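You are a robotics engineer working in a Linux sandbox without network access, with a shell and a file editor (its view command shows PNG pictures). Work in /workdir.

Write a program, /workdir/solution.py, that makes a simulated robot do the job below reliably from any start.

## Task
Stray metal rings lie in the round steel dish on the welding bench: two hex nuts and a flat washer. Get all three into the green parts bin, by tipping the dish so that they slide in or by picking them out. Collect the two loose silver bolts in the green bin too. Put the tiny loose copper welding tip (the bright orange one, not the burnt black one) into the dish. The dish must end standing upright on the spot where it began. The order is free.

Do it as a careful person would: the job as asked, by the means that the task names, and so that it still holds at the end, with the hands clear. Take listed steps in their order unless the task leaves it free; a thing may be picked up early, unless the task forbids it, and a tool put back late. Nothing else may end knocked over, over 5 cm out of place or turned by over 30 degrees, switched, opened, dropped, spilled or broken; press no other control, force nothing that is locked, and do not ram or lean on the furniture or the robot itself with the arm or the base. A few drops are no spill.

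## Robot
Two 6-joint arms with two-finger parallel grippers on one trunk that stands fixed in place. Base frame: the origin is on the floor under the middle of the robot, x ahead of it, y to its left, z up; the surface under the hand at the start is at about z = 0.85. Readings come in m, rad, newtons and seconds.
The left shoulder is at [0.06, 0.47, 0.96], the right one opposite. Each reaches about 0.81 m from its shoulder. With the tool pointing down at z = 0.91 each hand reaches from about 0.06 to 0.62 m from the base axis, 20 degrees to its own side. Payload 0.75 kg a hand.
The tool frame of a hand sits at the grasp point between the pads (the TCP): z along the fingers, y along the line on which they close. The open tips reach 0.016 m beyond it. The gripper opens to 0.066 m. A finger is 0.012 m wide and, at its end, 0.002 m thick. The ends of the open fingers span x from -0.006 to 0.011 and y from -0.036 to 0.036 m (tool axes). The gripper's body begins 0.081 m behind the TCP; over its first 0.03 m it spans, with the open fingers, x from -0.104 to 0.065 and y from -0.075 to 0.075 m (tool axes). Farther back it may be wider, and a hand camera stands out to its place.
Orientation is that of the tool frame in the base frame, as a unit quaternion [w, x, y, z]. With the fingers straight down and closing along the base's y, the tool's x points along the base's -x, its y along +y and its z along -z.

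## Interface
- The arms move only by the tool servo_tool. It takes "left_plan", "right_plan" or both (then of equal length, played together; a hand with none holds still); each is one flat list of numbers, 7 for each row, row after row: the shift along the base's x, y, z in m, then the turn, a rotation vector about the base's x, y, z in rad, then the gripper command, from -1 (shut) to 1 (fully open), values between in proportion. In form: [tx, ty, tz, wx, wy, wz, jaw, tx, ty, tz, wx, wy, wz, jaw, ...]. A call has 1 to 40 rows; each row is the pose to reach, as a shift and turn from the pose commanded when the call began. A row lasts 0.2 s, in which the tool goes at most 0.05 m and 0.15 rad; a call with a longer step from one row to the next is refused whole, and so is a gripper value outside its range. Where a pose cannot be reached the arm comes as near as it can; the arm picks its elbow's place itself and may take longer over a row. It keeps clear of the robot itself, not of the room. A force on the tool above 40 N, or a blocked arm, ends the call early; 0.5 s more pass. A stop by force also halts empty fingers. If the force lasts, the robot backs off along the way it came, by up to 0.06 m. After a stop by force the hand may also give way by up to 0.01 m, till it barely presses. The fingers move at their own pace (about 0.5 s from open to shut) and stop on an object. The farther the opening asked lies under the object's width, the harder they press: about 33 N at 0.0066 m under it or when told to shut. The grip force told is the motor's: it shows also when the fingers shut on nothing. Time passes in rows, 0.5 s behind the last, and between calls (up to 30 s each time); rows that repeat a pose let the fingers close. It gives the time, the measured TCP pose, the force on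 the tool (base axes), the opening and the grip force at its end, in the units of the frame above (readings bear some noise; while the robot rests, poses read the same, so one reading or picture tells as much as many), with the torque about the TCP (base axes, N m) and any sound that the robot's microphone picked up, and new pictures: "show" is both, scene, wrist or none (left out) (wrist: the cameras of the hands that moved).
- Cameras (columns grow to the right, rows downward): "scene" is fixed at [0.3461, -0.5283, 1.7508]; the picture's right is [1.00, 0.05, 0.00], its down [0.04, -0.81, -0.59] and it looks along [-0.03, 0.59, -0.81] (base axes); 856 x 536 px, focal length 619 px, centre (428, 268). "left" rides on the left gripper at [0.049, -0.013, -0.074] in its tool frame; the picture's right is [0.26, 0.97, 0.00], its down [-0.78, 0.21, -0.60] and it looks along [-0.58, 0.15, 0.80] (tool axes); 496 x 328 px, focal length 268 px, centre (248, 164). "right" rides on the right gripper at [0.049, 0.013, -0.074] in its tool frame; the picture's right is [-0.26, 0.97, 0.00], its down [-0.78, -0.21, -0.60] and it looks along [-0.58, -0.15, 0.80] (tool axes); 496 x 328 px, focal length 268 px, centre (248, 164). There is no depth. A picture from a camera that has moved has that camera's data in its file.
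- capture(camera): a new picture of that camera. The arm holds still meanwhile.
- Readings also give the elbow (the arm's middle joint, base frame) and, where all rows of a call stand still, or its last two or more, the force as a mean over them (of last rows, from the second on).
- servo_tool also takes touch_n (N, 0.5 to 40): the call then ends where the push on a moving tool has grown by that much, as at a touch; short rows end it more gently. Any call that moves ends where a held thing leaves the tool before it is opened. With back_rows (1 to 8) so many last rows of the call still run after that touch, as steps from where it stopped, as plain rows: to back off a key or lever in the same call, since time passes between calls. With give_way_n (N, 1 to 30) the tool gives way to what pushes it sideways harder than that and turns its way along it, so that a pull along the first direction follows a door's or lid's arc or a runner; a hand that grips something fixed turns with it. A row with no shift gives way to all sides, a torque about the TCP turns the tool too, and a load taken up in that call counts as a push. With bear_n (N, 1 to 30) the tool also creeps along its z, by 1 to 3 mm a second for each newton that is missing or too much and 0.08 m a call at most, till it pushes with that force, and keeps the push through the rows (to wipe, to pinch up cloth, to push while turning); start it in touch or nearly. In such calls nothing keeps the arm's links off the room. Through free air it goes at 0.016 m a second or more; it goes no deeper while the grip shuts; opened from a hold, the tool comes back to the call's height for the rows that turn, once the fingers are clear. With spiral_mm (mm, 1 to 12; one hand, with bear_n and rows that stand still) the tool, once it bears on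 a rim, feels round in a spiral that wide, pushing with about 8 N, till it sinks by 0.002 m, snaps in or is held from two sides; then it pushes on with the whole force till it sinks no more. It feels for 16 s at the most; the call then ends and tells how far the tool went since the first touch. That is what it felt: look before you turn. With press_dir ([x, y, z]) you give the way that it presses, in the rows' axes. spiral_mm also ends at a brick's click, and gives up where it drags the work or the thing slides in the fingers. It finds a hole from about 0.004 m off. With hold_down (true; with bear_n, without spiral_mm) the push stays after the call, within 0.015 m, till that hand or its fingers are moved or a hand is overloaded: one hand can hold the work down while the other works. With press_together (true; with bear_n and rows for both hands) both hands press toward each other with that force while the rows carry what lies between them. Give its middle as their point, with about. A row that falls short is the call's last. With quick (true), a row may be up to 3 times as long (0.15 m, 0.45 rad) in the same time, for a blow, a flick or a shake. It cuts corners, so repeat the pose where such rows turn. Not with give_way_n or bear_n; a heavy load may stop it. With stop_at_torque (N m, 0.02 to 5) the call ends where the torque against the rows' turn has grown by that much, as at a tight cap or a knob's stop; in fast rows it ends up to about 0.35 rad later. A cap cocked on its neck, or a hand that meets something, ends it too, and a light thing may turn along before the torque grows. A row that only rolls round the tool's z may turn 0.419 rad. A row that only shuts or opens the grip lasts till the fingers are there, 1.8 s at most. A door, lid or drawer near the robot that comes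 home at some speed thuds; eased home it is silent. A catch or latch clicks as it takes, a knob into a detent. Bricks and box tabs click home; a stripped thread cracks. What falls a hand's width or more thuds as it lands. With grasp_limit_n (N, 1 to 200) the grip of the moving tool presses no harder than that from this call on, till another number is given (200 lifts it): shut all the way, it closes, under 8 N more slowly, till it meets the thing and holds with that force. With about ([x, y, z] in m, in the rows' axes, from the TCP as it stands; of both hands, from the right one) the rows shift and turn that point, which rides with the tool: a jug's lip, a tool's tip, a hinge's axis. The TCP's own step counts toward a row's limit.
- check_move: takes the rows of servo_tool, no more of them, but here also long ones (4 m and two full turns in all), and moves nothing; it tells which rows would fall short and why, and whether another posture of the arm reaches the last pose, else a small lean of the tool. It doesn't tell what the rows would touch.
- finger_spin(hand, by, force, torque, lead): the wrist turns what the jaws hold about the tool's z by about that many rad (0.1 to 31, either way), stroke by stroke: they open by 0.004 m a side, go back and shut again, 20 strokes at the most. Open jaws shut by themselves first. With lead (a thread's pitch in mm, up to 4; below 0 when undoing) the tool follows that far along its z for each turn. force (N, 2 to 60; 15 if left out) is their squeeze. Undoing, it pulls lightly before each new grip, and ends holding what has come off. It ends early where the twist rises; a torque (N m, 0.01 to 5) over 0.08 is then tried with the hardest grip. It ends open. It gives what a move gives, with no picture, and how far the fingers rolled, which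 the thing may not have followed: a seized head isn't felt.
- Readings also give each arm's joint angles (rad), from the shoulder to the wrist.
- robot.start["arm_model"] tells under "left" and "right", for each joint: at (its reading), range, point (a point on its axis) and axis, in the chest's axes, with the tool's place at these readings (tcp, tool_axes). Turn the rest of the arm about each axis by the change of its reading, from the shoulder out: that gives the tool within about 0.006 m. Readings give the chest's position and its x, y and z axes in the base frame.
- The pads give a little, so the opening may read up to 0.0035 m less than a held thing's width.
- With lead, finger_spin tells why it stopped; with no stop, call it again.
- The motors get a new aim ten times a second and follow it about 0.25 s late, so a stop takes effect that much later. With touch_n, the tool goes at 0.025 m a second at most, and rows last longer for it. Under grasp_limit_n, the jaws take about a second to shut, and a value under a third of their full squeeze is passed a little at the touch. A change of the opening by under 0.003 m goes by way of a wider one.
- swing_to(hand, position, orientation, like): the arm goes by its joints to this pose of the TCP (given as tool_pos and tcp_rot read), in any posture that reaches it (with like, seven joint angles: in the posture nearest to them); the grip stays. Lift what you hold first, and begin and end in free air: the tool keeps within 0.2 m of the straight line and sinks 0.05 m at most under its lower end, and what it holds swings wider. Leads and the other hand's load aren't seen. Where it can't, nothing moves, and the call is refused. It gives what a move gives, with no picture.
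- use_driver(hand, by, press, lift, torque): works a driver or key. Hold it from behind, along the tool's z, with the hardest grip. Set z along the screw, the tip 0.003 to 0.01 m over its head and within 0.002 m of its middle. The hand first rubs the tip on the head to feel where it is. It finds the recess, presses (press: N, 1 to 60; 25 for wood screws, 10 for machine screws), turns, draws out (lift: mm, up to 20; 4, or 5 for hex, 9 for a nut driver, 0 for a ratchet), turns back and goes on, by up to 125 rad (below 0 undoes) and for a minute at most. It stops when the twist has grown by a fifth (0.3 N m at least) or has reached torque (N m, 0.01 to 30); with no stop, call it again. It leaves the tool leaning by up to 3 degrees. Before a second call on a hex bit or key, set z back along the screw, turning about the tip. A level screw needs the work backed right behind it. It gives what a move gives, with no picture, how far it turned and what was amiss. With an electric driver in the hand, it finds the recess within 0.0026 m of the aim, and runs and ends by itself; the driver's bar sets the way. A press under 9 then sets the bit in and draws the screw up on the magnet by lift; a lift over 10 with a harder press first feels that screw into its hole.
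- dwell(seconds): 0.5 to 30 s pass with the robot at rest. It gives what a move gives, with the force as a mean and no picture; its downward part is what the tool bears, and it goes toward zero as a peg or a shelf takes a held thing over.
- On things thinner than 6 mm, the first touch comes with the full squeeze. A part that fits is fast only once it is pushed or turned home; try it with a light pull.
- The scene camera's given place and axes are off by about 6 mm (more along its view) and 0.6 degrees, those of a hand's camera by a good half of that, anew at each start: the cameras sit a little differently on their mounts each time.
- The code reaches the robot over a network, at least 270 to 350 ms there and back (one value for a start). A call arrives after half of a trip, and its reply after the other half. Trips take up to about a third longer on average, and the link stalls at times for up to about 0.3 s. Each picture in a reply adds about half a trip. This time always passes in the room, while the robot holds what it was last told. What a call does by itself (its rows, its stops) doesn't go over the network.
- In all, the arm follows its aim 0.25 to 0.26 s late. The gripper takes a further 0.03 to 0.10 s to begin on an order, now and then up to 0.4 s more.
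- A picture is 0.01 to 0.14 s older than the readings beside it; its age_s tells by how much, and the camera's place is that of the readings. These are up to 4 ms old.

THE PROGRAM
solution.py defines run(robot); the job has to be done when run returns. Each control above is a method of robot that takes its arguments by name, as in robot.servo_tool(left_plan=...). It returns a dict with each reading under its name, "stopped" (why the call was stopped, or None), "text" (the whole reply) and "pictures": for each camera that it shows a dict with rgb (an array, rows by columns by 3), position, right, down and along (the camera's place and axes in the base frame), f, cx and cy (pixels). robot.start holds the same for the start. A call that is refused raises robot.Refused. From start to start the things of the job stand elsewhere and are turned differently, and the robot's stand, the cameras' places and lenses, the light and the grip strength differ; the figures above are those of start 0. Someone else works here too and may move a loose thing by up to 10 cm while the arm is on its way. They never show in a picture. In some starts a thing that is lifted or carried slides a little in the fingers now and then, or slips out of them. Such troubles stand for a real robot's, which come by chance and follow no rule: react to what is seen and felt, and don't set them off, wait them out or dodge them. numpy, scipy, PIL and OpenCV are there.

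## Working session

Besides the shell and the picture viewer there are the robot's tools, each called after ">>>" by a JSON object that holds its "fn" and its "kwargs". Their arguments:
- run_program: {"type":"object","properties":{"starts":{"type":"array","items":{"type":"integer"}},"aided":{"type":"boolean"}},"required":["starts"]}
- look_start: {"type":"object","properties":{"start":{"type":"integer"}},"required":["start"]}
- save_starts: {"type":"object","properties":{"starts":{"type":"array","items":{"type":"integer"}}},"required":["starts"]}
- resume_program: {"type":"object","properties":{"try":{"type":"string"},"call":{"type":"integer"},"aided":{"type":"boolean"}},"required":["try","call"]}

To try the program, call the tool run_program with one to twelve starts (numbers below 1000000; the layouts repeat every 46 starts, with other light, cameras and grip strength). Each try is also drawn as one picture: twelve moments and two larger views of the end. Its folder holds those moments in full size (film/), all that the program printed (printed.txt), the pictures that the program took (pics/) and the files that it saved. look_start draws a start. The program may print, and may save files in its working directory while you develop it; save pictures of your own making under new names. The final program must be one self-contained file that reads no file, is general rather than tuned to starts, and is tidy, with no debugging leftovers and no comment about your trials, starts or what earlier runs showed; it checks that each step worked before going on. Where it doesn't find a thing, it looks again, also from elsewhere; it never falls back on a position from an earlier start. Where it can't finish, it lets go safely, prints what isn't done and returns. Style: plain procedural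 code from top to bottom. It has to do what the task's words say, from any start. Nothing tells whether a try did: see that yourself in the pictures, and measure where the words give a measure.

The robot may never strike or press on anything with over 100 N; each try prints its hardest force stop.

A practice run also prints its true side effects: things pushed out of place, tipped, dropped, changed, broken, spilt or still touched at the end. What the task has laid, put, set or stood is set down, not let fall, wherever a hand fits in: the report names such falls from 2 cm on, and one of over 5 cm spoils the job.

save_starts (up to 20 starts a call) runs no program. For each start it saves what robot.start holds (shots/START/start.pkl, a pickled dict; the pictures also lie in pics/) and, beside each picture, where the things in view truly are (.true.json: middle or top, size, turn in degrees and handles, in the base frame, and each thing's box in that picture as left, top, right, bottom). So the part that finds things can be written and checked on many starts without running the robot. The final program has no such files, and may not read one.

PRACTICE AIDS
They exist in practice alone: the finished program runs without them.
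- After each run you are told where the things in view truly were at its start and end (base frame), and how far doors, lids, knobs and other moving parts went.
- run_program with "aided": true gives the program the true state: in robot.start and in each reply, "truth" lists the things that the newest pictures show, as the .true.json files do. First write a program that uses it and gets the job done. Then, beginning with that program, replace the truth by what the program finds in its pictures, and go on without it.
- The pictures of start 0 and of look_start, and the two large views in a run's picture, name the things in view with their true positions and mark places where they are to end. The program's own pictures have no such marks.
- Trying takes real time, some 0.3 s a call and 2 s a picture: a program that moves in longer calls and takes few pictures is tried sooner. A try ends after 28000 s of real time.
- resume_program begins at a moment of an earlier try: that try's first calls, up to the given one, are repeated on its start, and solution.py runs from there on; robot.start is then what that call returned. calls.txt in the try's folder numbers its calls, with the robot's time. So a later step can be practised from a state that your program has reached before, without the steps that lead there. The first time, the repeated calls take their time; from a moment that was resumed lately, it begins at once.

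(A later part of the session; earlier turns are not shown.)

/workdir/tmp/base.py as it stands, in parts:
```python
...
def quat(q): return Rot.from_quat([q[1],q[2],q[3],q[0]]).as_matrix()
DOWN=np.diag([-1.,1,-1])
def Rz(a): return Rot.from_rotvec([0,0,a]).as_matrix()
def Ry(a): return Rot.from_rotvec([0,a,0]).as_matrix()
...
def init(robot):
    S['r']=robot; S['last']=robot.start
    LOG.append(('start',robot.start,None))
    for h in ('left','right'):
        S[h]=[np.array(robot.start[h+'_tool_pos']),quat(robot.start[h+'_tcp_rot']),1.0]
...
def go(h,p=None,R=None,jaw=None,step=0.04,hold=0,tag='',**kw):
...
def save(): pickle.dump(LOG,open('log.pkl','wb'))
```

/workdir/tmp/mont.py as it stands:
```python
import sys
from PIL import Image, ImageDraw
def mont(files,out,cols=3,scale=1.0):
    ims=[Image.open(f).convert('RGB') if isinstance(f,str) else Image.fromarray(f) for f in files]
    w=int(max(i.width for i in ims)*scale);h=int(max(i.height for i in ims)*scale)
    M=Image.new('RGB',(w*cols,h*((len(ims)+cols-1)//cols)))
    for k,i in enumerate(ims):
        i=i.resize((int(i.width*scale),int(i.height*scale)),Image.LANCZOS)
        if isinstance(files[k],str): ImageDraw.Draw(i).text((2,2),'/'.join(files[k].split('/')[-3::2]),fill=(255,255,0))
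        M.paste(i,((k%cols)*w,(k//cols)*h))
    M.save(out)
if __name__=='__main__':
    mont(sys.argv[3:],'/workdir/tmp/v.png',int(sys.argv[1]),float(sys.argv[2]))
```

View /workdir/tmp/v.png

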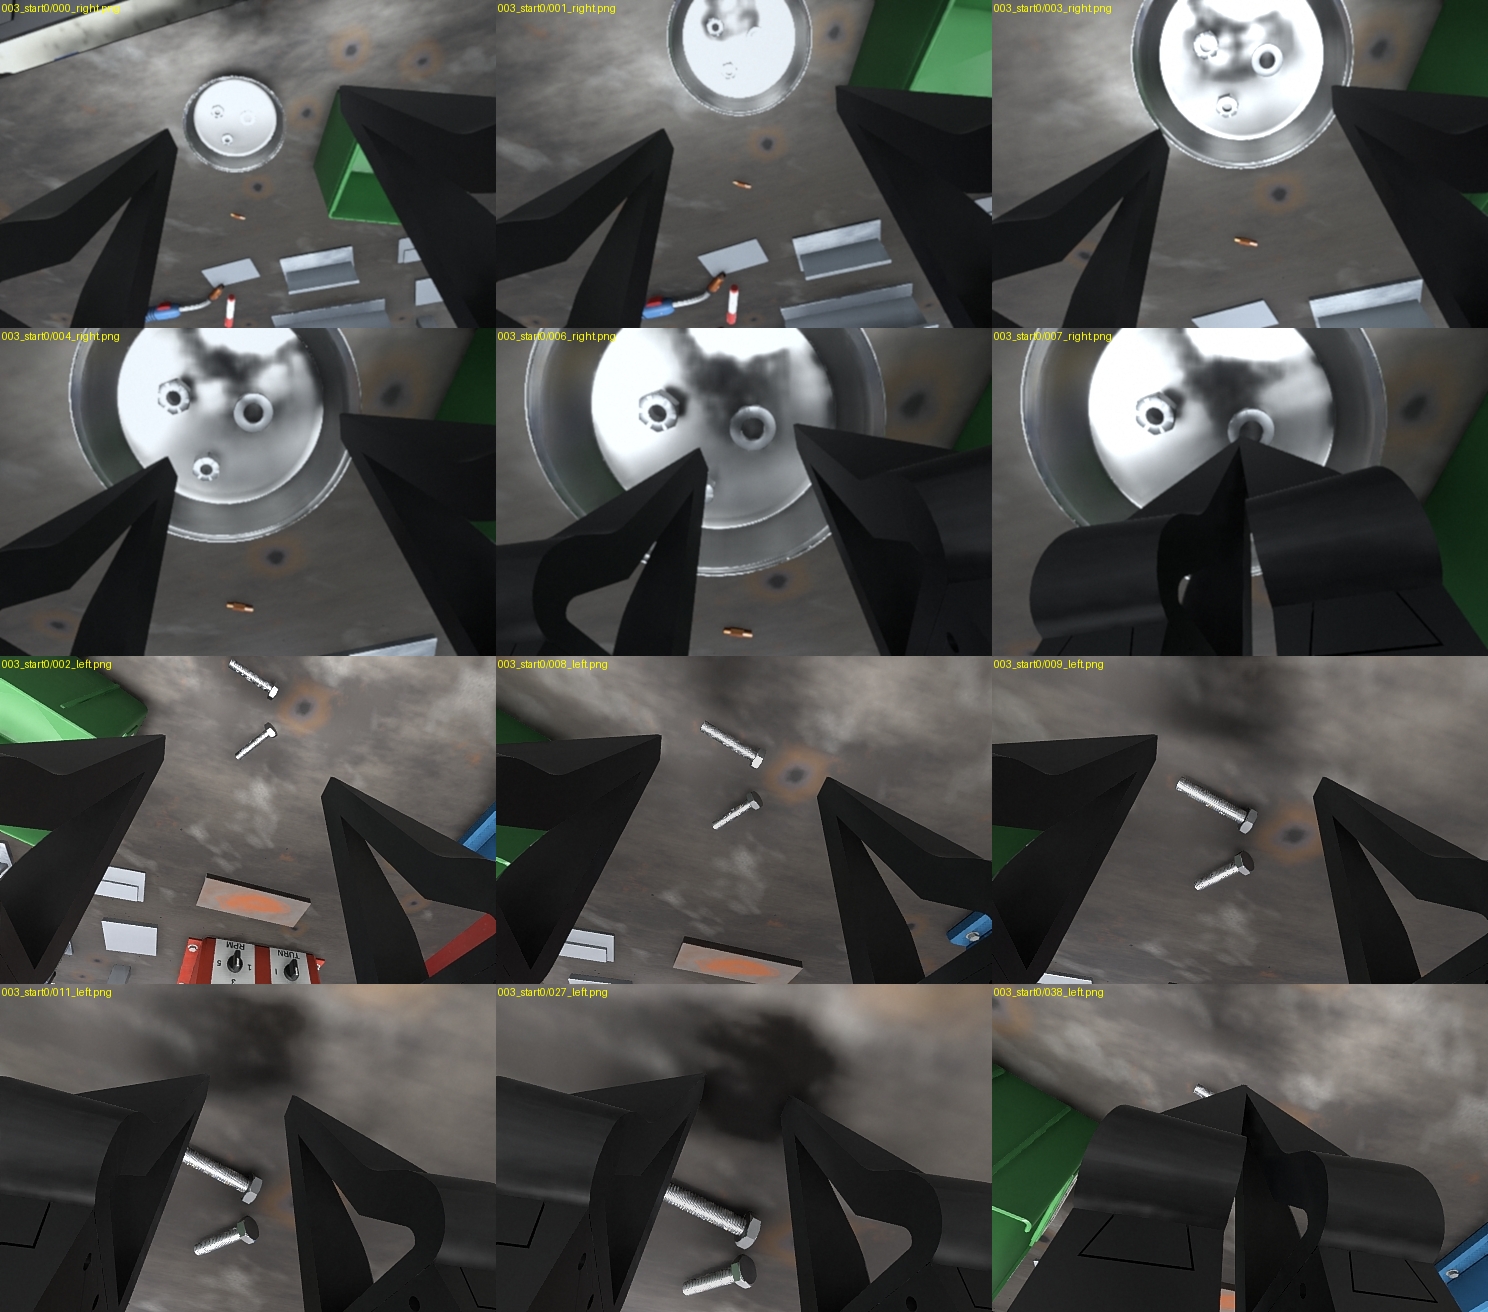

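```bash
cd /workdir; cat > tmp/an1.py <<'E'
import pickle,numpy as np,cv2,sys
sys.path.insert(0,'tmp')
from mont import mont
from base import quat
L=pickle.load(open(sys.argv[1]+'/log.pkl','rb'))
def proj(p,X):
    d=np.atleast_2d(X)-p['position']
    z=d@p['along']
    return np.c_[p['cx']+p['f']*(d@p['right'])/z,p['cy']+p['f']*(d@p['down'])/z]
ims=[]
for i,(tag,r,c) in enumerate(L):
    for cam,p in r['pictures'].items():
        if cam=='scene': continue
        im=p['rgb'].copy()
        R=quat(r[cam+'_tcp_rot']);t=np.array(r[cam+'_tool_pos'])
        print(i,cam,np.round(R.T@(p['position']-t),4),np.round(R.T@p['right'],3),np.round(R.T@p['down'],3),np.round(R.T@p['along'],3),p['f'],p['age_s'])
        for th in r['truth']:
            X=np.array(th['centre'])
            if (X-p['position'])@p['along']<0.01: continue
            u=proj(p,X)[0]
            cv2.drawMarker(im,tuple(int(round(a)) for a in u),(255,0,0),cv2.MARKER_CROSS,8)
            if 'dish' in th['name']:
                a=np.linspace(0,6.28,60)
                for u in proj(p,np.c_[X[0]+.074*np.cos(a),X[1]+.074*np.sin(a),a*0+.892]): cv2.circle(im,tuple(int(round(a)) for a in u),1,(255,0,0))
        g=r[cam+'_finger_gap']/2
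        for s in (-1,1):
            for z in (0,.016):
                u=proj(p,t+R@[0,s*g,z])[0]; cv2.circle(im,tuple(int(round(a)) for a in u),2,(0,255,255))
        ims.append(im)
mont(ims[:12],'tmp/v.png')
E
python3 tmp/an1.py runs/003_start0
```

```text
0 right [ 0.0494  0.0128 -0.0737] [-0.256  0.967 -0.   ] [-0.776 -0.206 -0.597] [-0.577 -0.153  0.802] 267.5 0.03
0 left [ 0.0485 -0.0123 -0.0735] [ 0.256  0.967 -0.   ] [-0.776  0.205 -0.596] [-0.576  0.152  0.803] 267.5 0.037
1 right [ 0.0491  0.0128 -0.0742] [-0.256  0.967 -0.001] [-0.777 -0.207 -0.595] [-0.575 -0.152  0.804] 267.5 0.029
2 left [ 0.0485 -0.0124 -0.0736] [ 0.256  0.967 -0.002] [-0.777  0.205 -0.595] [-0.575  0.154  0.804] 267.5 0.044
3 right [ 0.0491  0.013  -0.0738] [-0.256  0.967 -0.001] [-0.777 -0.207 -0.595] [-0.575 -0.152  0.804] 267.5 0.028
4 right [ 0.049   0.0134 -0.0741] [-0.257  0.967  0.001] [-0.777 -0.206 -0.595] [-0.575 -0.153  0.804] 267.5 0.053
5 right [ 0.0492  0.0131 -0.0739] [-0.256  0.967 -0.   ] [-0.776 -0.206 -0.596] [-0.576 -0.153  0.803] 267.5 0.045
6 right [ 0.0492  0.0127 -0.0741] [-0.256  0.967  0.   ] [-0.777 -0.205 -0.595] [-0.575 -0.153  0.803] 267.5 0.053
7 left [ 0.0488 -0.0123 -0.0737] [ 0.256  0.967 -0.001] [-0.776  0.205 -0.596] [-0.576  0.154  0.803] 267.5 0.038
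8 left [ 0.0489 -0.0122 -0.0735] [ 0.255  0.967 -0.   ] [-0.776  0.204 -0.596] [-0.577  0.152  0.803] 267.5 0.05
9 left [ 0.0484 -0.0123 -0.0734] [ 0.256  0.967 -0.002] [-0.776  0.205 -0.597] [-0.576  0.154  0.803] 267.5 0.032
22 left [ 0.0489 -0.0121 -0.0734] [ 0.256  0.967 -0.001] [-0.777  0.205 -0.596] [-0.576  0.153  0.803] 267.5 0.031
31 left [ 0.0486 -0.0126 -0.0736] [ 0.256  0.967 -0.   ] [-0.777  0.205 -0.596] [-0.576  0.153  0.803] 267.5 0.033
```

View /workdir/tmp/v.png

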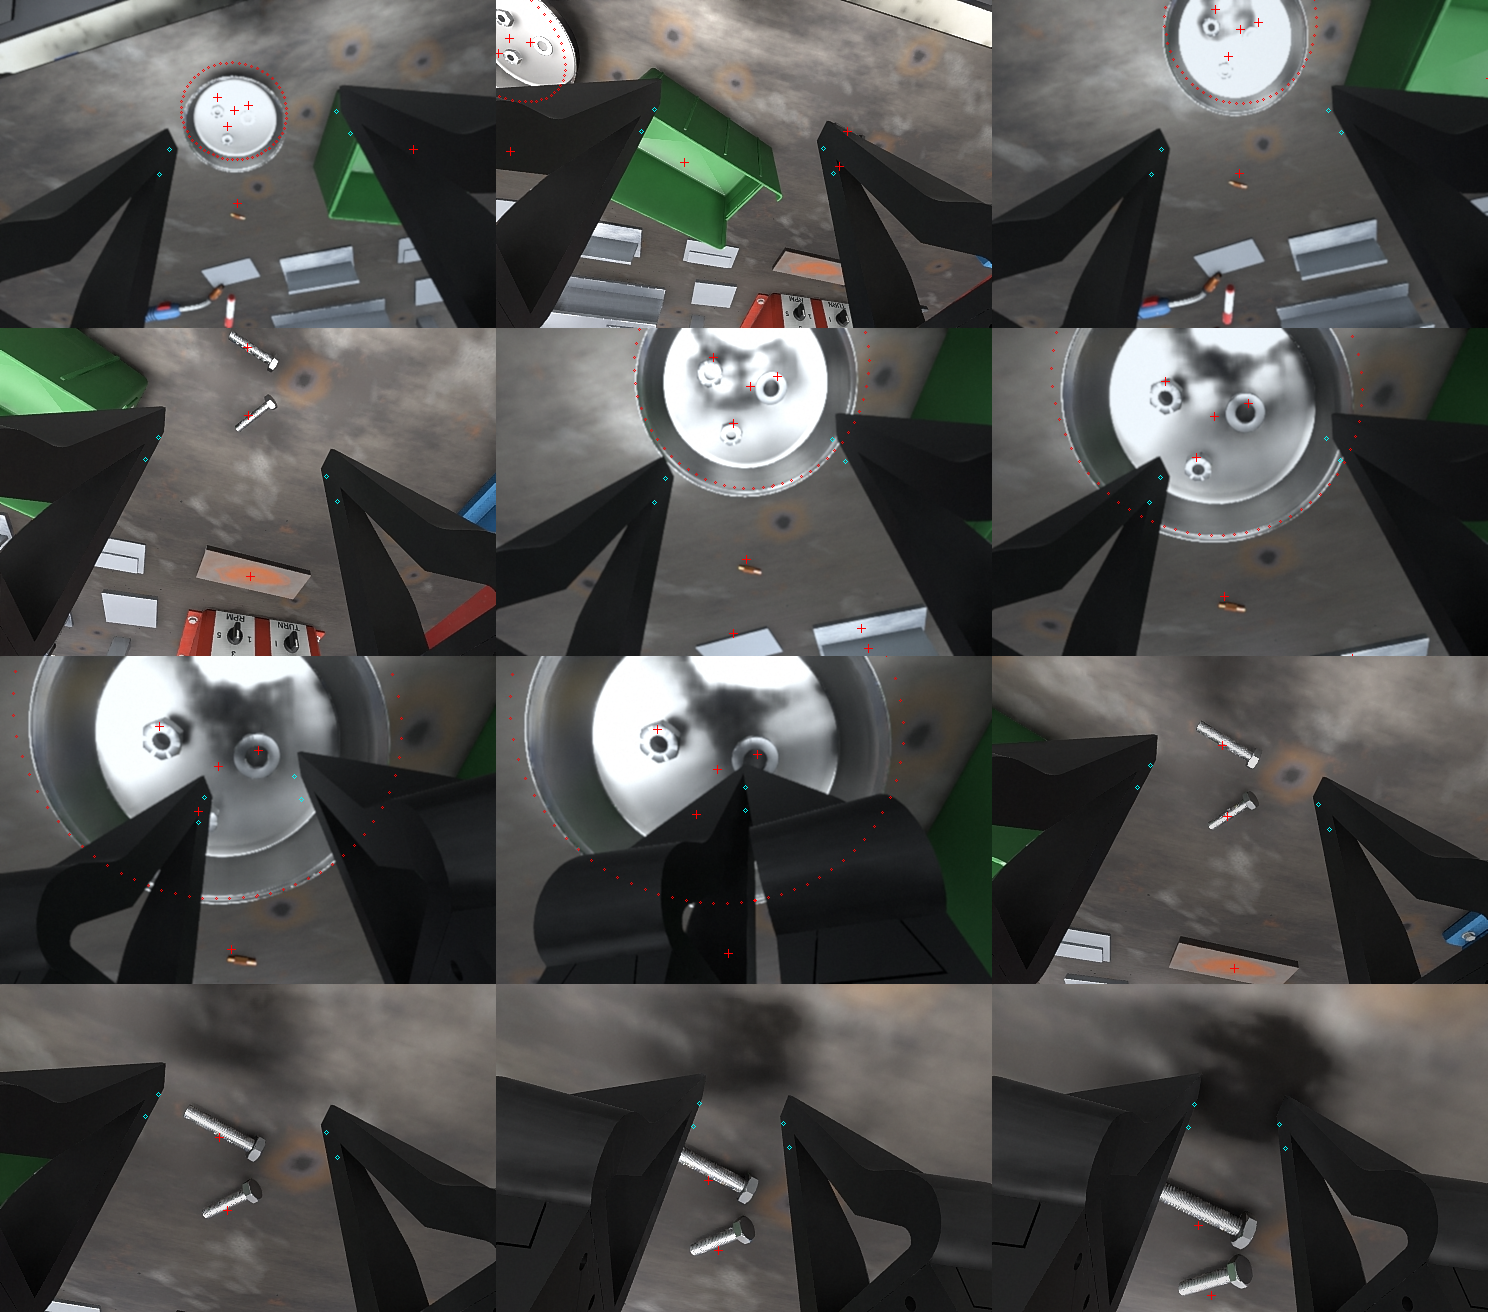

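```bash
cd /workdir; cat > tmp/an2.py <<'E'
import pickle,numpy as np,json,sys
def proj(p,X):
    d=np.atleast_2d(X)-p['position']
    z=d@p['along']
    return np.c_[p['cx']+p['f']*(d@p['right'])/z,p['cy']+p['f']*(d@p['down'])/z]
for s in range(36):
    d=pickle.load(open(f'shots/{s}/start.pkl','rb'))
    out=f'{s:2d}'
    for c in ['scene','left','right']:
        p=d['pictures'][c];H,W=p['rgb'].shape[:2];E=[]
        for t in json.load(open(f'shots/{s}/pics/000_{c}.true.json'))['things']:
            if 'box' in t and t['name'] in('nut','washer','new contact tip','bolt'):
                b=t['box']
                if b[0]>0 and b[1]>0 and b[2]<W and b[3]<H:
                    E.append(np.array([b[0]+b[2],b[1]+b[3]])/2-proj(p,t['centre'])[0])
        out+=f" | {c} {W}x{H} f={p['f']:.0f} n={len(E)} "+(f"{np.round(np.mean(E,0),0)}" if E else '')
    print(out)
E
python3 tmp/an2.py
cat tmp/base.py > solution.py; cat >> solution.py <<'E'
def run(robot):
    init(robot)
    try:
        c=robot.start['pictures']['scene']
        print(c['position'],c['along'])
        go('left',[0.25,0.55,1.2],DOWN)
        P=c['position']+c['along']*0.40+np.array([0,0,-0.06])
        print(P)
        go('right',P,DOWN,hold=3,show='scene')
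        for a in (-40,-80,-120,-160):
            go('right',P,Rz(np.radians(a))@DOWN,hold=3,show='scene')
        for a in (-120,-40,0,40,80,120):
            go('right',P,Rz(np.radians(a))@DOWN,jaw=-0.6,hold=3,show='scene')
        hd=np.arctan2(c['along'][1],c['along'][0]); el=np.arcsin(-c['along'][2])
        P=c['position']+c['along']*0.36+c['down']*0.07
        for a in (0,-90,-180):
            R=Rz(hd)@Ry(el)@Rz(np.radians(a))@DOWN
            go('right',P,R,hold=3,show='scene')
        go('right',P,R,jaw=1,hold=3,show='scene')
    finally: save()
E
```

```text
 0 | scene 856x536 f=619 n=6 [-8. -4.] | left 496x328 f=268 n=3 [10.  3.] | right 496x328 f=268 n=4 [ 1. 14.]
 1 | scene 856x536 f=722 n=6 [5. 7.] | left 496x328 f=268 n=1 [-27. -32.] | right 496x328 f=268 n=4 [-7.  0.]
 2 | scene 856x536 f=736 n=6 [2. 8.] | left 496x328 f=268 n=1 [  6. -12.] | right 496x328 f=268 n=4 [10. -3.]
 3 | scene 856x536 f=561 n=6 [-1.  4.] | left 496x328 f=268 n=2 [ -3. -10.] | right 496x328 f=268 n=4 [-12.   3.]
 4 | scene 856x536 f=736 n=6 [10. -1.] | left 496x328 f=268 n=2 [  7. -16.] | right 496x328 f=268 n=0 
 5 | scene 856x536 f=736 n=6 [4. 3.] | left 496x328 f=268 n=0  | right 496x328 f=268 n=4 [ 5. -8.]
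 6 | scene 856x536 f=533 n=6 [ 3. -4.] | left 496x328 f=268 n=1 [-24.   4.] | right 496x328 f=268 n=4 [-11.   1.]
 7 | scene 856x536 f=565 n=5 [3. 2.] | left 496x328 f=268 n=3 [-17. -26.] | right 496x328 f=268 n=4 [-9.  4.]
 8 | scene 856x536 f=579 n=5 [ 2. -3.] | left 496x328 f=268 n=4 [ 4. 17.] | right 496x328 f=268 n=4 [-6. -6.]
 9 | scene 856x536 f=703 n=6 [2. 1.] | left 496x328 f=268 n=2 [12.  2.] | right 496x328 f=268 n=4 [  1. -12.]
10 | scene 856x536 f=556 n=6 [-7.  1.] | left 496x328 f=268 n=1 [ 1. 21.] | right 496x328 f=268 n=3 [ 7. -5.]
11 | scene 856x536 f=696 n=6 [ 1. 11.] | left 496x328 f=268 n=0  | right 496x328 f=268 n=4 [2. 6.]
12 | scene 856x536 f=695 n=6 [  0. -10.] | left 496x328 f=268 n=2 [ -8. -11.] | right 496x328 f=268 n=4 [3. 1.]
13 | scene 856x536 f=719 n=6 [2. 3.] | left 496x328 f=268 n=1 [-23.   9.] | right 496x328 f=268 n=4 [ -4. -11.]
14 | scene 856x536 f=736 n=6 [9. 1.] | left 496x328 f=268 n=2 [3. 1.] | right 496x328 f=268 n=0 
15 | scene 856x536 f=595 n=6 [-5.  4.] | left 496x328 f=268 n=2 [3. 8.] | right 496x328 f=268 n=4 [1. 4.]
16 | scene 856x536 f=639 n=6 [-8.  3.] | left 496x328 f=268 n=3 [-1.  9.] | right 496x328 f=268 n=1 [  1. -11.]
17 | scene 856x536 f=618 n=6 [-1.  7.] | left 496x328 f=268 n=3 [-15.  -6.] | right 496x328 f=268 n=4 [3. 1.]
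18 | scene 856x536 f=700 n=6 [-1. -5.] | left 496x328 f=268 n=1 [16.  1.] | right 496x328 f=268 n=4 [17. -9.]
19 | scene 856x536 f=715 n=6 [-3. -1.] | left 496x328 f=268 n=2 [-5.  7.] | right 496x328 f=268 n=4 [4. 7.]
20 | scene 856x536 f=736 n=6 [-2. -9.] | left 496x328 f=268 n=4 [-13.  -2.] | right 496x328 f=268 n=0 
21 | scene 856x536 f=736 n=6 [ 4. -0.] | left 496x328 f=268 n=3 [-5.  3.] | right 496x328 f=268 n=0 
22 | scene 856x536 f=725 n=6 [-2.  1.] | left 496x328 f=268 n=0  | right 496x328 f=268 n=4 [ 6. 10.]
23 | scene 856x536 f=736 n=6 [-2. -1.] | left 496x328 f=268 n=1 [21. 16.] | right 496x328 f=268 n=4 [-5. 17.]
24 | scene 856x536 f=736 n=6 [-4.  6.] | left 496x328 f=268 n=1 [-4. -8.] | right 496x328 f=268 n=4 [13. -4.]
25 | scene 856x536 f=581 n=6 [4. 4.] | left 496x328 f=268 n=2 [18. 11.] | right 496x328 f=268 n=4 [-10.   9.]
26 | scene 856x536 f=736 n=6 [3. 4.] | left 496x328 f=268 n=1 [10. -2.] | right 496x328 f=268 n=4 [-2.  0.]
27 | scene 856x536 f=736 n=6 [3. 1.] | left 496x328 f=268 n=0  | right 496x328 f=268 n=4 [1. 4.]
28 | scene 856x536 f=719 n=6 [-7. -6.] | left 496x328 f=268 n=0  | right 496x328 f=268 n=4 [3. 8.]
29 | scene 856x536 f=732 n=6 [-7.  9.] | left 496x328 f=268 n=1 [10.  4.] | right 496x328 f=268 n=4 [17. -4.]
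30 | scene 856x536 f=736 n=6 [-6.  0.] | left 496x328 f=268 n=2 [-11. -20.] | right 496x328 f=268 n=0 
31 | scene 856x536 f=619 n=6 [-3. -2.] | left 496x328 f=268 n=0  | right 496x328 f=268 n=4 [ 3. -8.]
32 | scene 856x536 f=583 n=6 [ 0. -3.] | left 496x328 f=268 n=3 [-5.  1.] | right 496x328 f=268 n=4 [-0.  1.]
33 | scene 856x536 f=660 n=6 [-5.  5.] | left 496x328 f=268 n=2 [ 9. -7.] | right 496x328 f=268 n=4 [ -4. -14.]
34 | scene 856x536 f=708 n=6 [-0.  9.] | left 496x328 f=268 n=2 [-18.  -6.] | right 496x328 f=268 n=4 [-3.  4.]
35 | scene 856x536 f=654 n=6 [ 2. -0.] | left 496x328 f=268 n=2 [-15. -12.] | right 496x328 f=268 n=0 
```

>>> {"fn": "run_program", "kwargs": {"starts": [6], "aided": true}}

```text
start 6: the program ran to its end; ended at 44 s after 16 calls; force stops 0; side effects: none; picture: runs/004_start6/film.png
truly, at the start (base frame, m): washer middle [0.42, -0.197, 0.865], turned -90.0 degrees; parts bin middle [0.393, 0.01, 0.912], turned -163.0 degrees; nut middle [0.444, -0.237, 0.868], turned -90.0 degrees; nut middle [0.396, -0.237, 0.868], turned -90.0 degrees; bolt middle [0.376, 0.248, 0.859], turned 122.0 degrees; bolt middle [0.538, 0.104, 0.859], turned 131.0 degrees; new contact tip middle [0.635, -0.234, 0.853], turned 91.0 degrees; steel parts dish middle [0.42, -0.217, 0.871], turned -90.0 degrees
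truly, at the end (base frame, m): washer middle [0.42, -0.197, 0.865], turned -90.0 degrees; parts bin middle [0.393, 0.01, 0.912], turned -163.0 degrees; nut middle [0.444, -0.237, 0.868], turned -90.0 degrees; nut middle [0.396, -0.237, 0.868], turned -90.0 degrees; bolt middle [0.376, 0.248, 0.859], turned 122.0 degrees; bolt middle [0.538, 0.104, 0.859], turned 131.0 degrees; new contact tip middle [0.635, -0.234, 0.853], turned 91.0 degrees; steel parts dish middle [0.42, -0.217, 0.871], turned -90.0 degrees; vice handle middle [0.267, 0.88, 0.928], turned to 0.0 degrees (shut 0.0, open 8640.0); welding torch middle [0.853, -0.34, 0.865], turned -90.0 degrees
truly, parts that move: vice handle turns from 0 (shut) to 8640 (open) degrees: 0 at the start, 0 to 0 on the way, 0 at the end; torch trigger slides from 0 (shut) to 4 (open) mm: -0 at the start, -0 to -0 on the way, -0 at the end
[ 0.6822 -0.7204  1.3994] [-0.398   0.7802 -0.4826]
1  left t 1.3 p [0.2547 0.5516 1.1948] err mm [ 4.7  1.6 -5.2] deg [-0.7  1.1 -0.2] F [3.2, 0.8, -7.5] gap 0.066 0.0 None
[ 0.523   -0.40832  1.14636]
2  right t 4.5 p [ 0.5279 -0.4064  1.1323] err mm [  4.9   1.9 -14.1] deg [0.5 1.3 0. ] F [19.2, 3.3, 8.4] gap 0.066 0.1 None
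3  right t 7.2 p [ 0.5277 -0.409   1.1338] err mm [  4.7  -0.7 -12.6] deg [-0.1  1.3  0.3] F [2.5, 0.9, -3.8] gap 0.066 0.0 None
4  right t 9.8 p [ 0.526  -0.4096  1.1325] err mm [  3.   -1.3 -13.9] deg [-0.8  1.6  0.2] F [-0.7, -0.8, -6.9] gap 0.066 0.1 None
5  right t 11.9 p [ 0.5255 -0.4102  1.1365] err mm [ 2.5 -1.9 -9.9] deg [-0.9  1.2  8.4] F [10.8, 0.1, 4.6] gap 0.066 0.2 None
6  right t 14.6 p [ 0.524  -0.4095  1.1369] err mm [ 1.  -1.2 -9.5] deg [-1.2  1.5  8.4] F [12.2, 1.2, 5.3] gap 0.066 0.1 None
7  right t 17.2 p [ 0.5243 -0.4092  1.1328] err mm [  1.3  -0.9 -13.6] deg [-1.2  1.8  7.8] F [-4.9, -1.2, -6.7] gap 0.0127 0.1 None
8  right t 20.8 p [ 0.5252 -0.4089  1.1324] err mm [  2.2  -0.6 -14. ] deg [0.2 1.3 7.5] F [13.9, 2.9, 5.0] gap 0.0127 0.1 None
9  right t 23.5 p [ 0.5239 -0.4088  1.1373] err mm [ 0.9 -0.5 -9.1] deg [0.8 1.3 7.9] F [8.5, 1.8, 5.6] gap 0.0127 0.1 None
10  right t 26.2 p [ 0.5227 -0.4095  1.135 ] err mm [ -0.3  -1.2 -11.4] deg [1.  1.9 7.9] F [-1.9, -0.1, -5.2] gap 0.0127 0.0 None
11  right t 27.8 p [ 0.5228 -0.4097  1.1371] err mm [-0.2 -1.4 -9.3] deg [  0.6   1.8 -16.4] F [3.1, 0.0, 0.0] gap 0.0127 0.1 None
12  right t 30.5 p [ 0.5213 -0.4106  1.1371] err mm [-1.7 -2.3 -9.3] deg [  0.3   2.1 -16.4] F [3.5, 0.2, 0.6] gap 0.0127 0.0 None
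13  right t 33.0 p [ 0.5563 -0.4692  1.1413] err mm [  2.    0.4 -23.1] deg [  3.1  -2.6 -14.4] F [-1.7, -0.8, -7.5] gap 0.0127 0.1 None
14  right t 37.0 p [ 0.5561 -0.4701  1.1464] err mm [  1.8  -0.5 -18. ] deg [  3.9  -4.4 -13.4] F [28.1, 4.4, 16.3] gap 0.0127 0.0 None
15  right t 41.1 p [ 0.5555 -0.4705  1.1476] err mm [  1.2  -0.9 -16.8] deg [  2.6  -5.1 -13.3] F [-8.1, -1.4, -10.9] gap 0.0127 0.1 None
16  right t 43.8 p [ 0.5553 -0.4706  1.1483] err mm [  1.   -1.  -16.1] deg [  2.6  -5.1 -13.5] F [-8.3, -1.4, -6.1] gap 0.066 0.1 None
```

```bash
cd /workdir; python3 -c "
import pickle
L=pickle.load(open('runs/004_start6/log.pkl','rb'))
for i in (4,5,11): print(L[i][1]['text'].split('chest axes')[1], L[i][1]['right_joint angles'], [k for k in L[i][1] if k not in L[0][1]])
"; python3 tmp/mont.py 4 0.55 $(ls runs/004_start6/pics/*_scene.png | tail -n +2)
```

```text
: [[1.0, 0.0, 0.0], [0.0, 1.0, 0.0], [0.0, 0.0, 1.0]] [0.133, 0.634, 0.0, 0.351, -0.01, 2.185, 1.517] ['left_mean force', 'right_mean force', "right joints allow a turn about the tool's z of"]
: [[1.0, 0.0, 0.0], [0.0, 1.0, 0.0], [0.0, 0.0, 1.0]] [0.134, 0.644, 0.0, 0.318, -0.021, 2.201, 2.07] ['right hand out of reach, approached as far as the arm can', "right joints allow a turn about the tool's z of"]
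: [[1.0, 0.0, 0.0], [0.0, 1.0, 0.0], [0.0, 0.0, 1.0]] [0.122, 0.628, 0.0, 0.344, 0.023, 2.197, -0.977] ['right hand out of reach, approached as far as the arm can', "right joints allow a turn about the tool's z of"]
```

View /workdir/tmp/v.png

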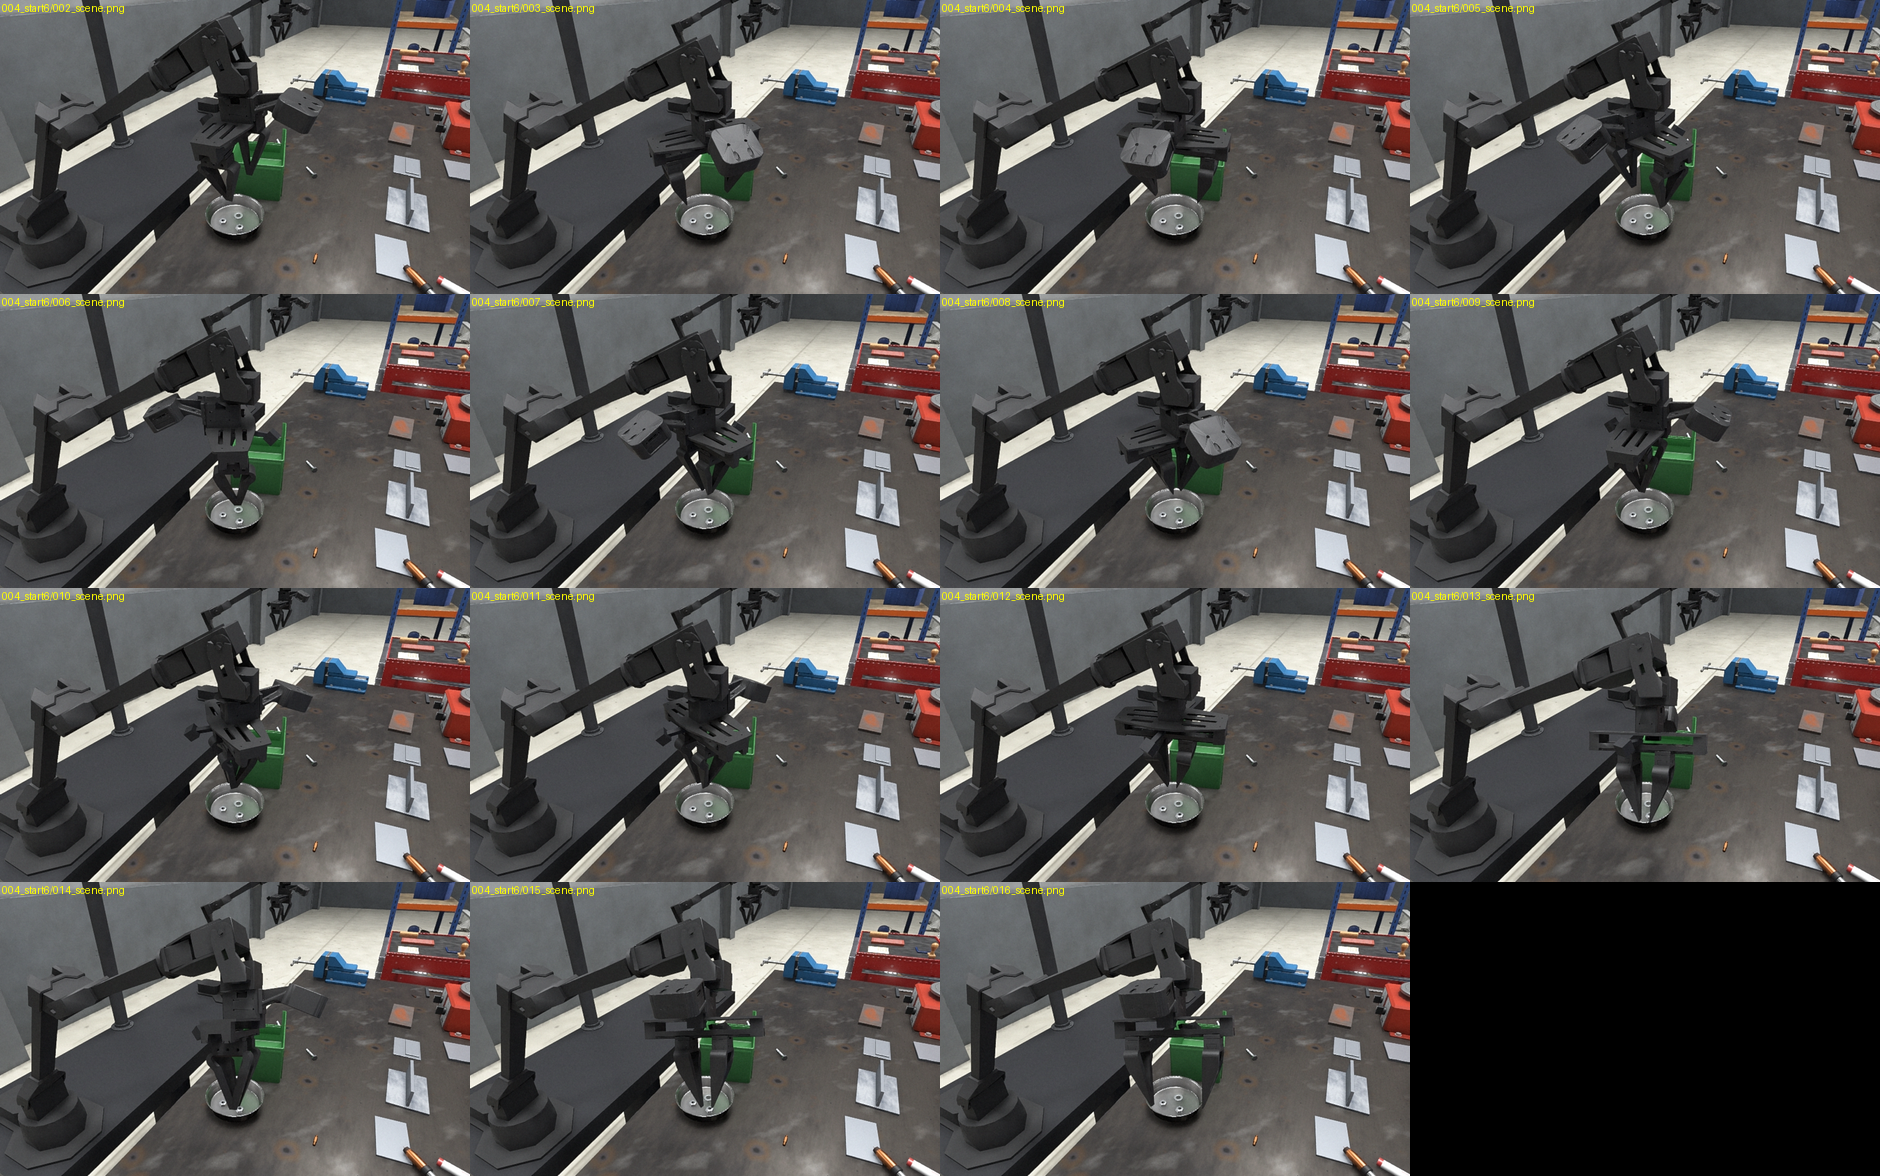

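```bash
cd /workdir; cat > tmp/an3.py <<'E'
import pickle,numpy as np,cv2,sys
sys.path.insert(0,'tmp')
from mont import mont
from base import quat
L=pickle.load(open('runs/004_start6/log.pkl','rb'))
def proj(p,X):
    d=np.atleast_2d(X)-p['position']
    z=d@p['along']
    return np.c_[p['cx']+p['f']*(d@p['right'])/z,p['cy']+p['f']*(d@p['down'])/z]
ims=[]
for i,ax in ((14,0),(15,1),(16,1)):
    r=L[i][1];p=r['pictures']['scene']
    R=quat(r['right_tcp_rot']);t=np.array(r['right_tool_pos'])
    print(R.T@(p['position']-t))
    x0,y0,k=290,50,2
    im=(255*(p['rgb'][y0:450,x0:610]/255.)**0.5).astype(np.uint8)
    im=cv2.resize(im,None,fx=k,fy=k,interpolation=cv2.INTER_CUBIC)
    for a in np.arange(-.12,.101,.02):
        for z in np.arange(-.22,.021,.02):
            v=np.zeros(3);v[ax]=a;v[2]=z
            u=(proj(p,t+R@v)[0]-[x0,y0])*k
            u=tuple(int(a) for a in u)
            cv2.circle(im,u,2,(255,0,0) if abs(a)>1e-6 and abs(z)>1e-6 else (0,255,255),-1)
            if abs(a)<1e-6: cv2.putText(im,'%d'%round(z*1000),u,0,.4,(255,255,0))
            if abs(z)<1e-6: cv2.putText(im,'%d'%round(a*1000),u,0,.4,(255,255,0))
    ims.append(im)
mont(ims,'tmp/v.png')
E
python3 tmp/an3.py
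```

```text
[-0.08806584 -0.35421122 -0.09663911]
[-0.35585798  0.08856592 -0.08618188]
[-0.3552498   0.08962514 -0.08555569]
```

View /workdir/tmp/v.png

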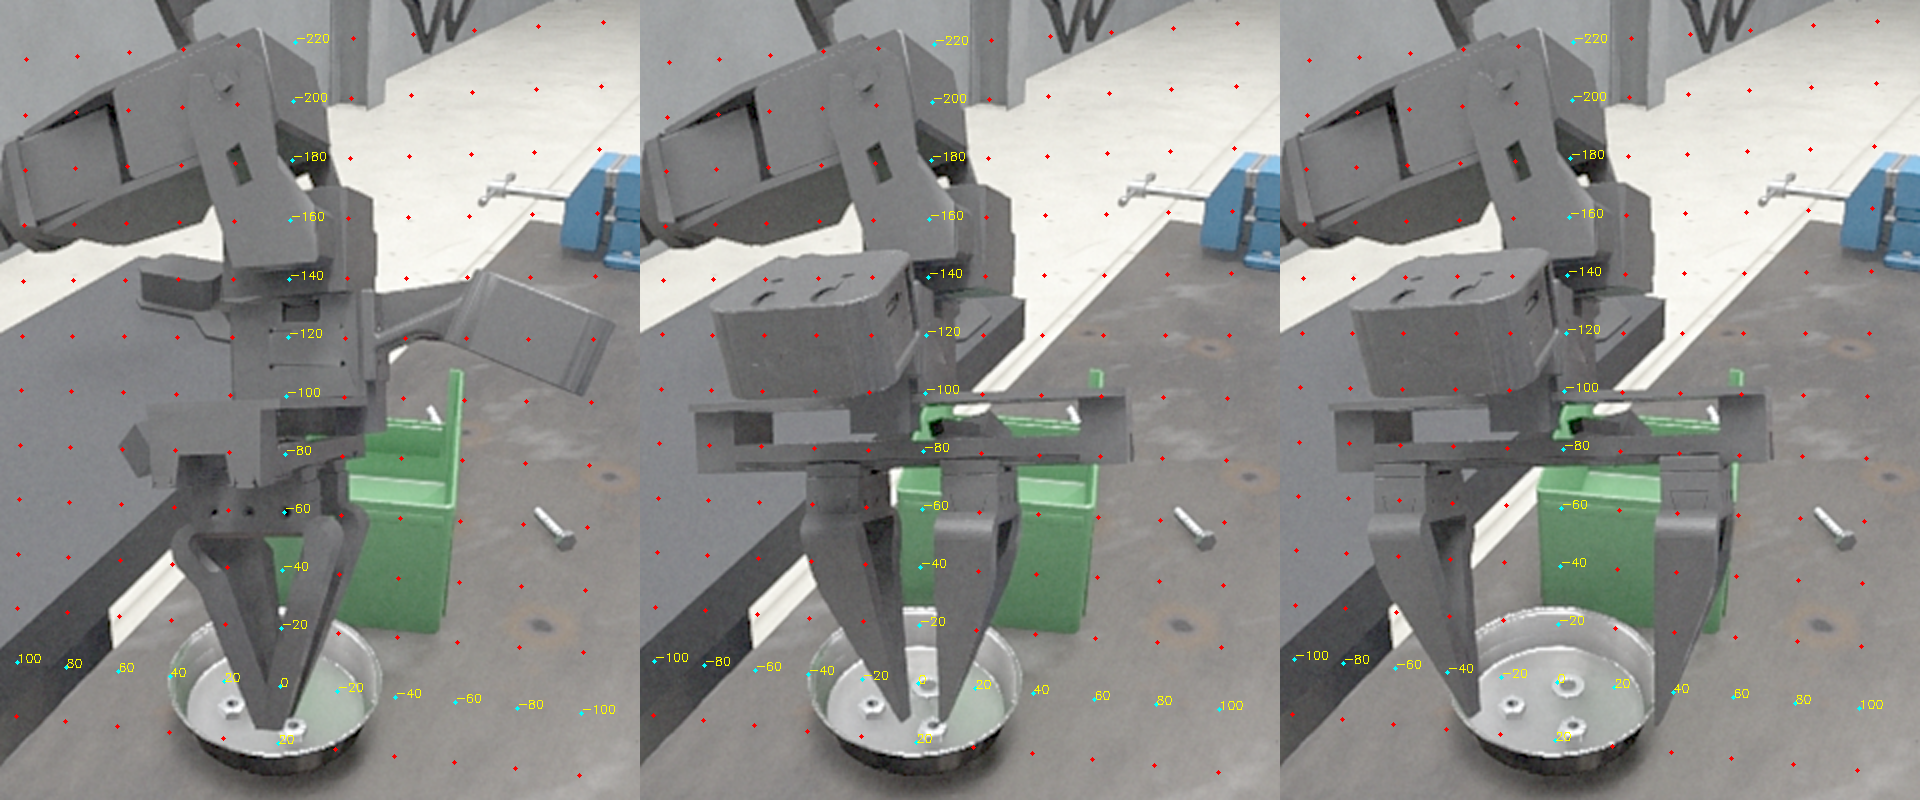

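```bash
cd /workdir; python3 -c "
import pickle
L=pickle.load(open('runs/003_start0/log.pkl','rb'))
print(L[3][1]['truth'][:3]); print(L[3][1]['pictures']['right'].keys())
print(L[1][1]['truth'][:3])
"; cat > tmp/an4.py <<'E'
import json,numpy as np,sys
from PIL import Image
sys.path.insert(0,'tmp')
from mont import mont
ims=[]
for s,n in ((1,'bin'),(26,'bin'),(33,'bin'),(18,'bin'),(11,'bin'),(24,'bin'),(33,'dish'),(11,'dish')):
    for t in json.load(open(f'shots/{s}/pics/000_scene.true.json'))['things']:
        if n in t['name']:
            b=t['box'];c=((b[0]+b[2])//2,(b[1]+b[3])//2);h=max(b[2]-b[0],b[3]-b[1])//2+10
            ims.append(np.array(Image.open(f'shots/{s}/pics/000_scene.png').convert('RGB').crop((c[0]-h,c[1]-h,c[0]+h,c[1]+h)).resize((460,460),Image.BICUBIC)))
mont(ims,'tmp/v.png',4)
E
python3 tmp/an4.py
```

```text
[{'name': 'washer', 'centre': [0.37, -0.159, 0.865], 'size': [0.024, 0.024, 0.003], 'yaw': -90.0, 'tilt': 0, 'foot_top_z': [0.864, 0.867]}, {'name': 'parts bin', 'centre': [0.474, 0.058, 0.912], 'size': [0.15, 0.235, 0.125], 'yaw': 157.0, 'tilt': 0, 'foot_top_z': [0.85, 0.975], 'handles': [[0.518, 0.164, 0.915]]}, {'name': 'nut', 'centre': [0.394, -0.199, 0.868], 'size': [0.019, 0.016, 0.008], 'yaw': -90.0, 'tilt': 0, 'foot_top_z': [0.864, 0.872]}]
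dict_keys(['position', 'right', 'down', 'along', 'f', 'cx', 'cy', 'age_s', 'rgb'])
[{'name': 'washer', 'centre': [0.37, -0.159, 0.865], 'size': [0.024, 0.024, 0.003], 'yaw': -90.0, 'tilt': 0, 'foot_top_z': [0.864, 0.867]}, {'name': 'parts bin', 'centre': [0.474, 0.058, 0.912], 'size': [0.15, 0.235, 0.125], 'yaw': 157.0, 'tilt': 0, 'foot_top_z': [0.85, 0.975], 'handles': [[0.518, 0.164, 0.915]]}, {'name': 'nut', 'centre': [0.394, -0.199, 0.868], 'size': [0.019, 0.016, 0.008], 'yaw': -90.0, 'tilt': 0, 'foot_top_z': [0.864, 0.872]}]
```

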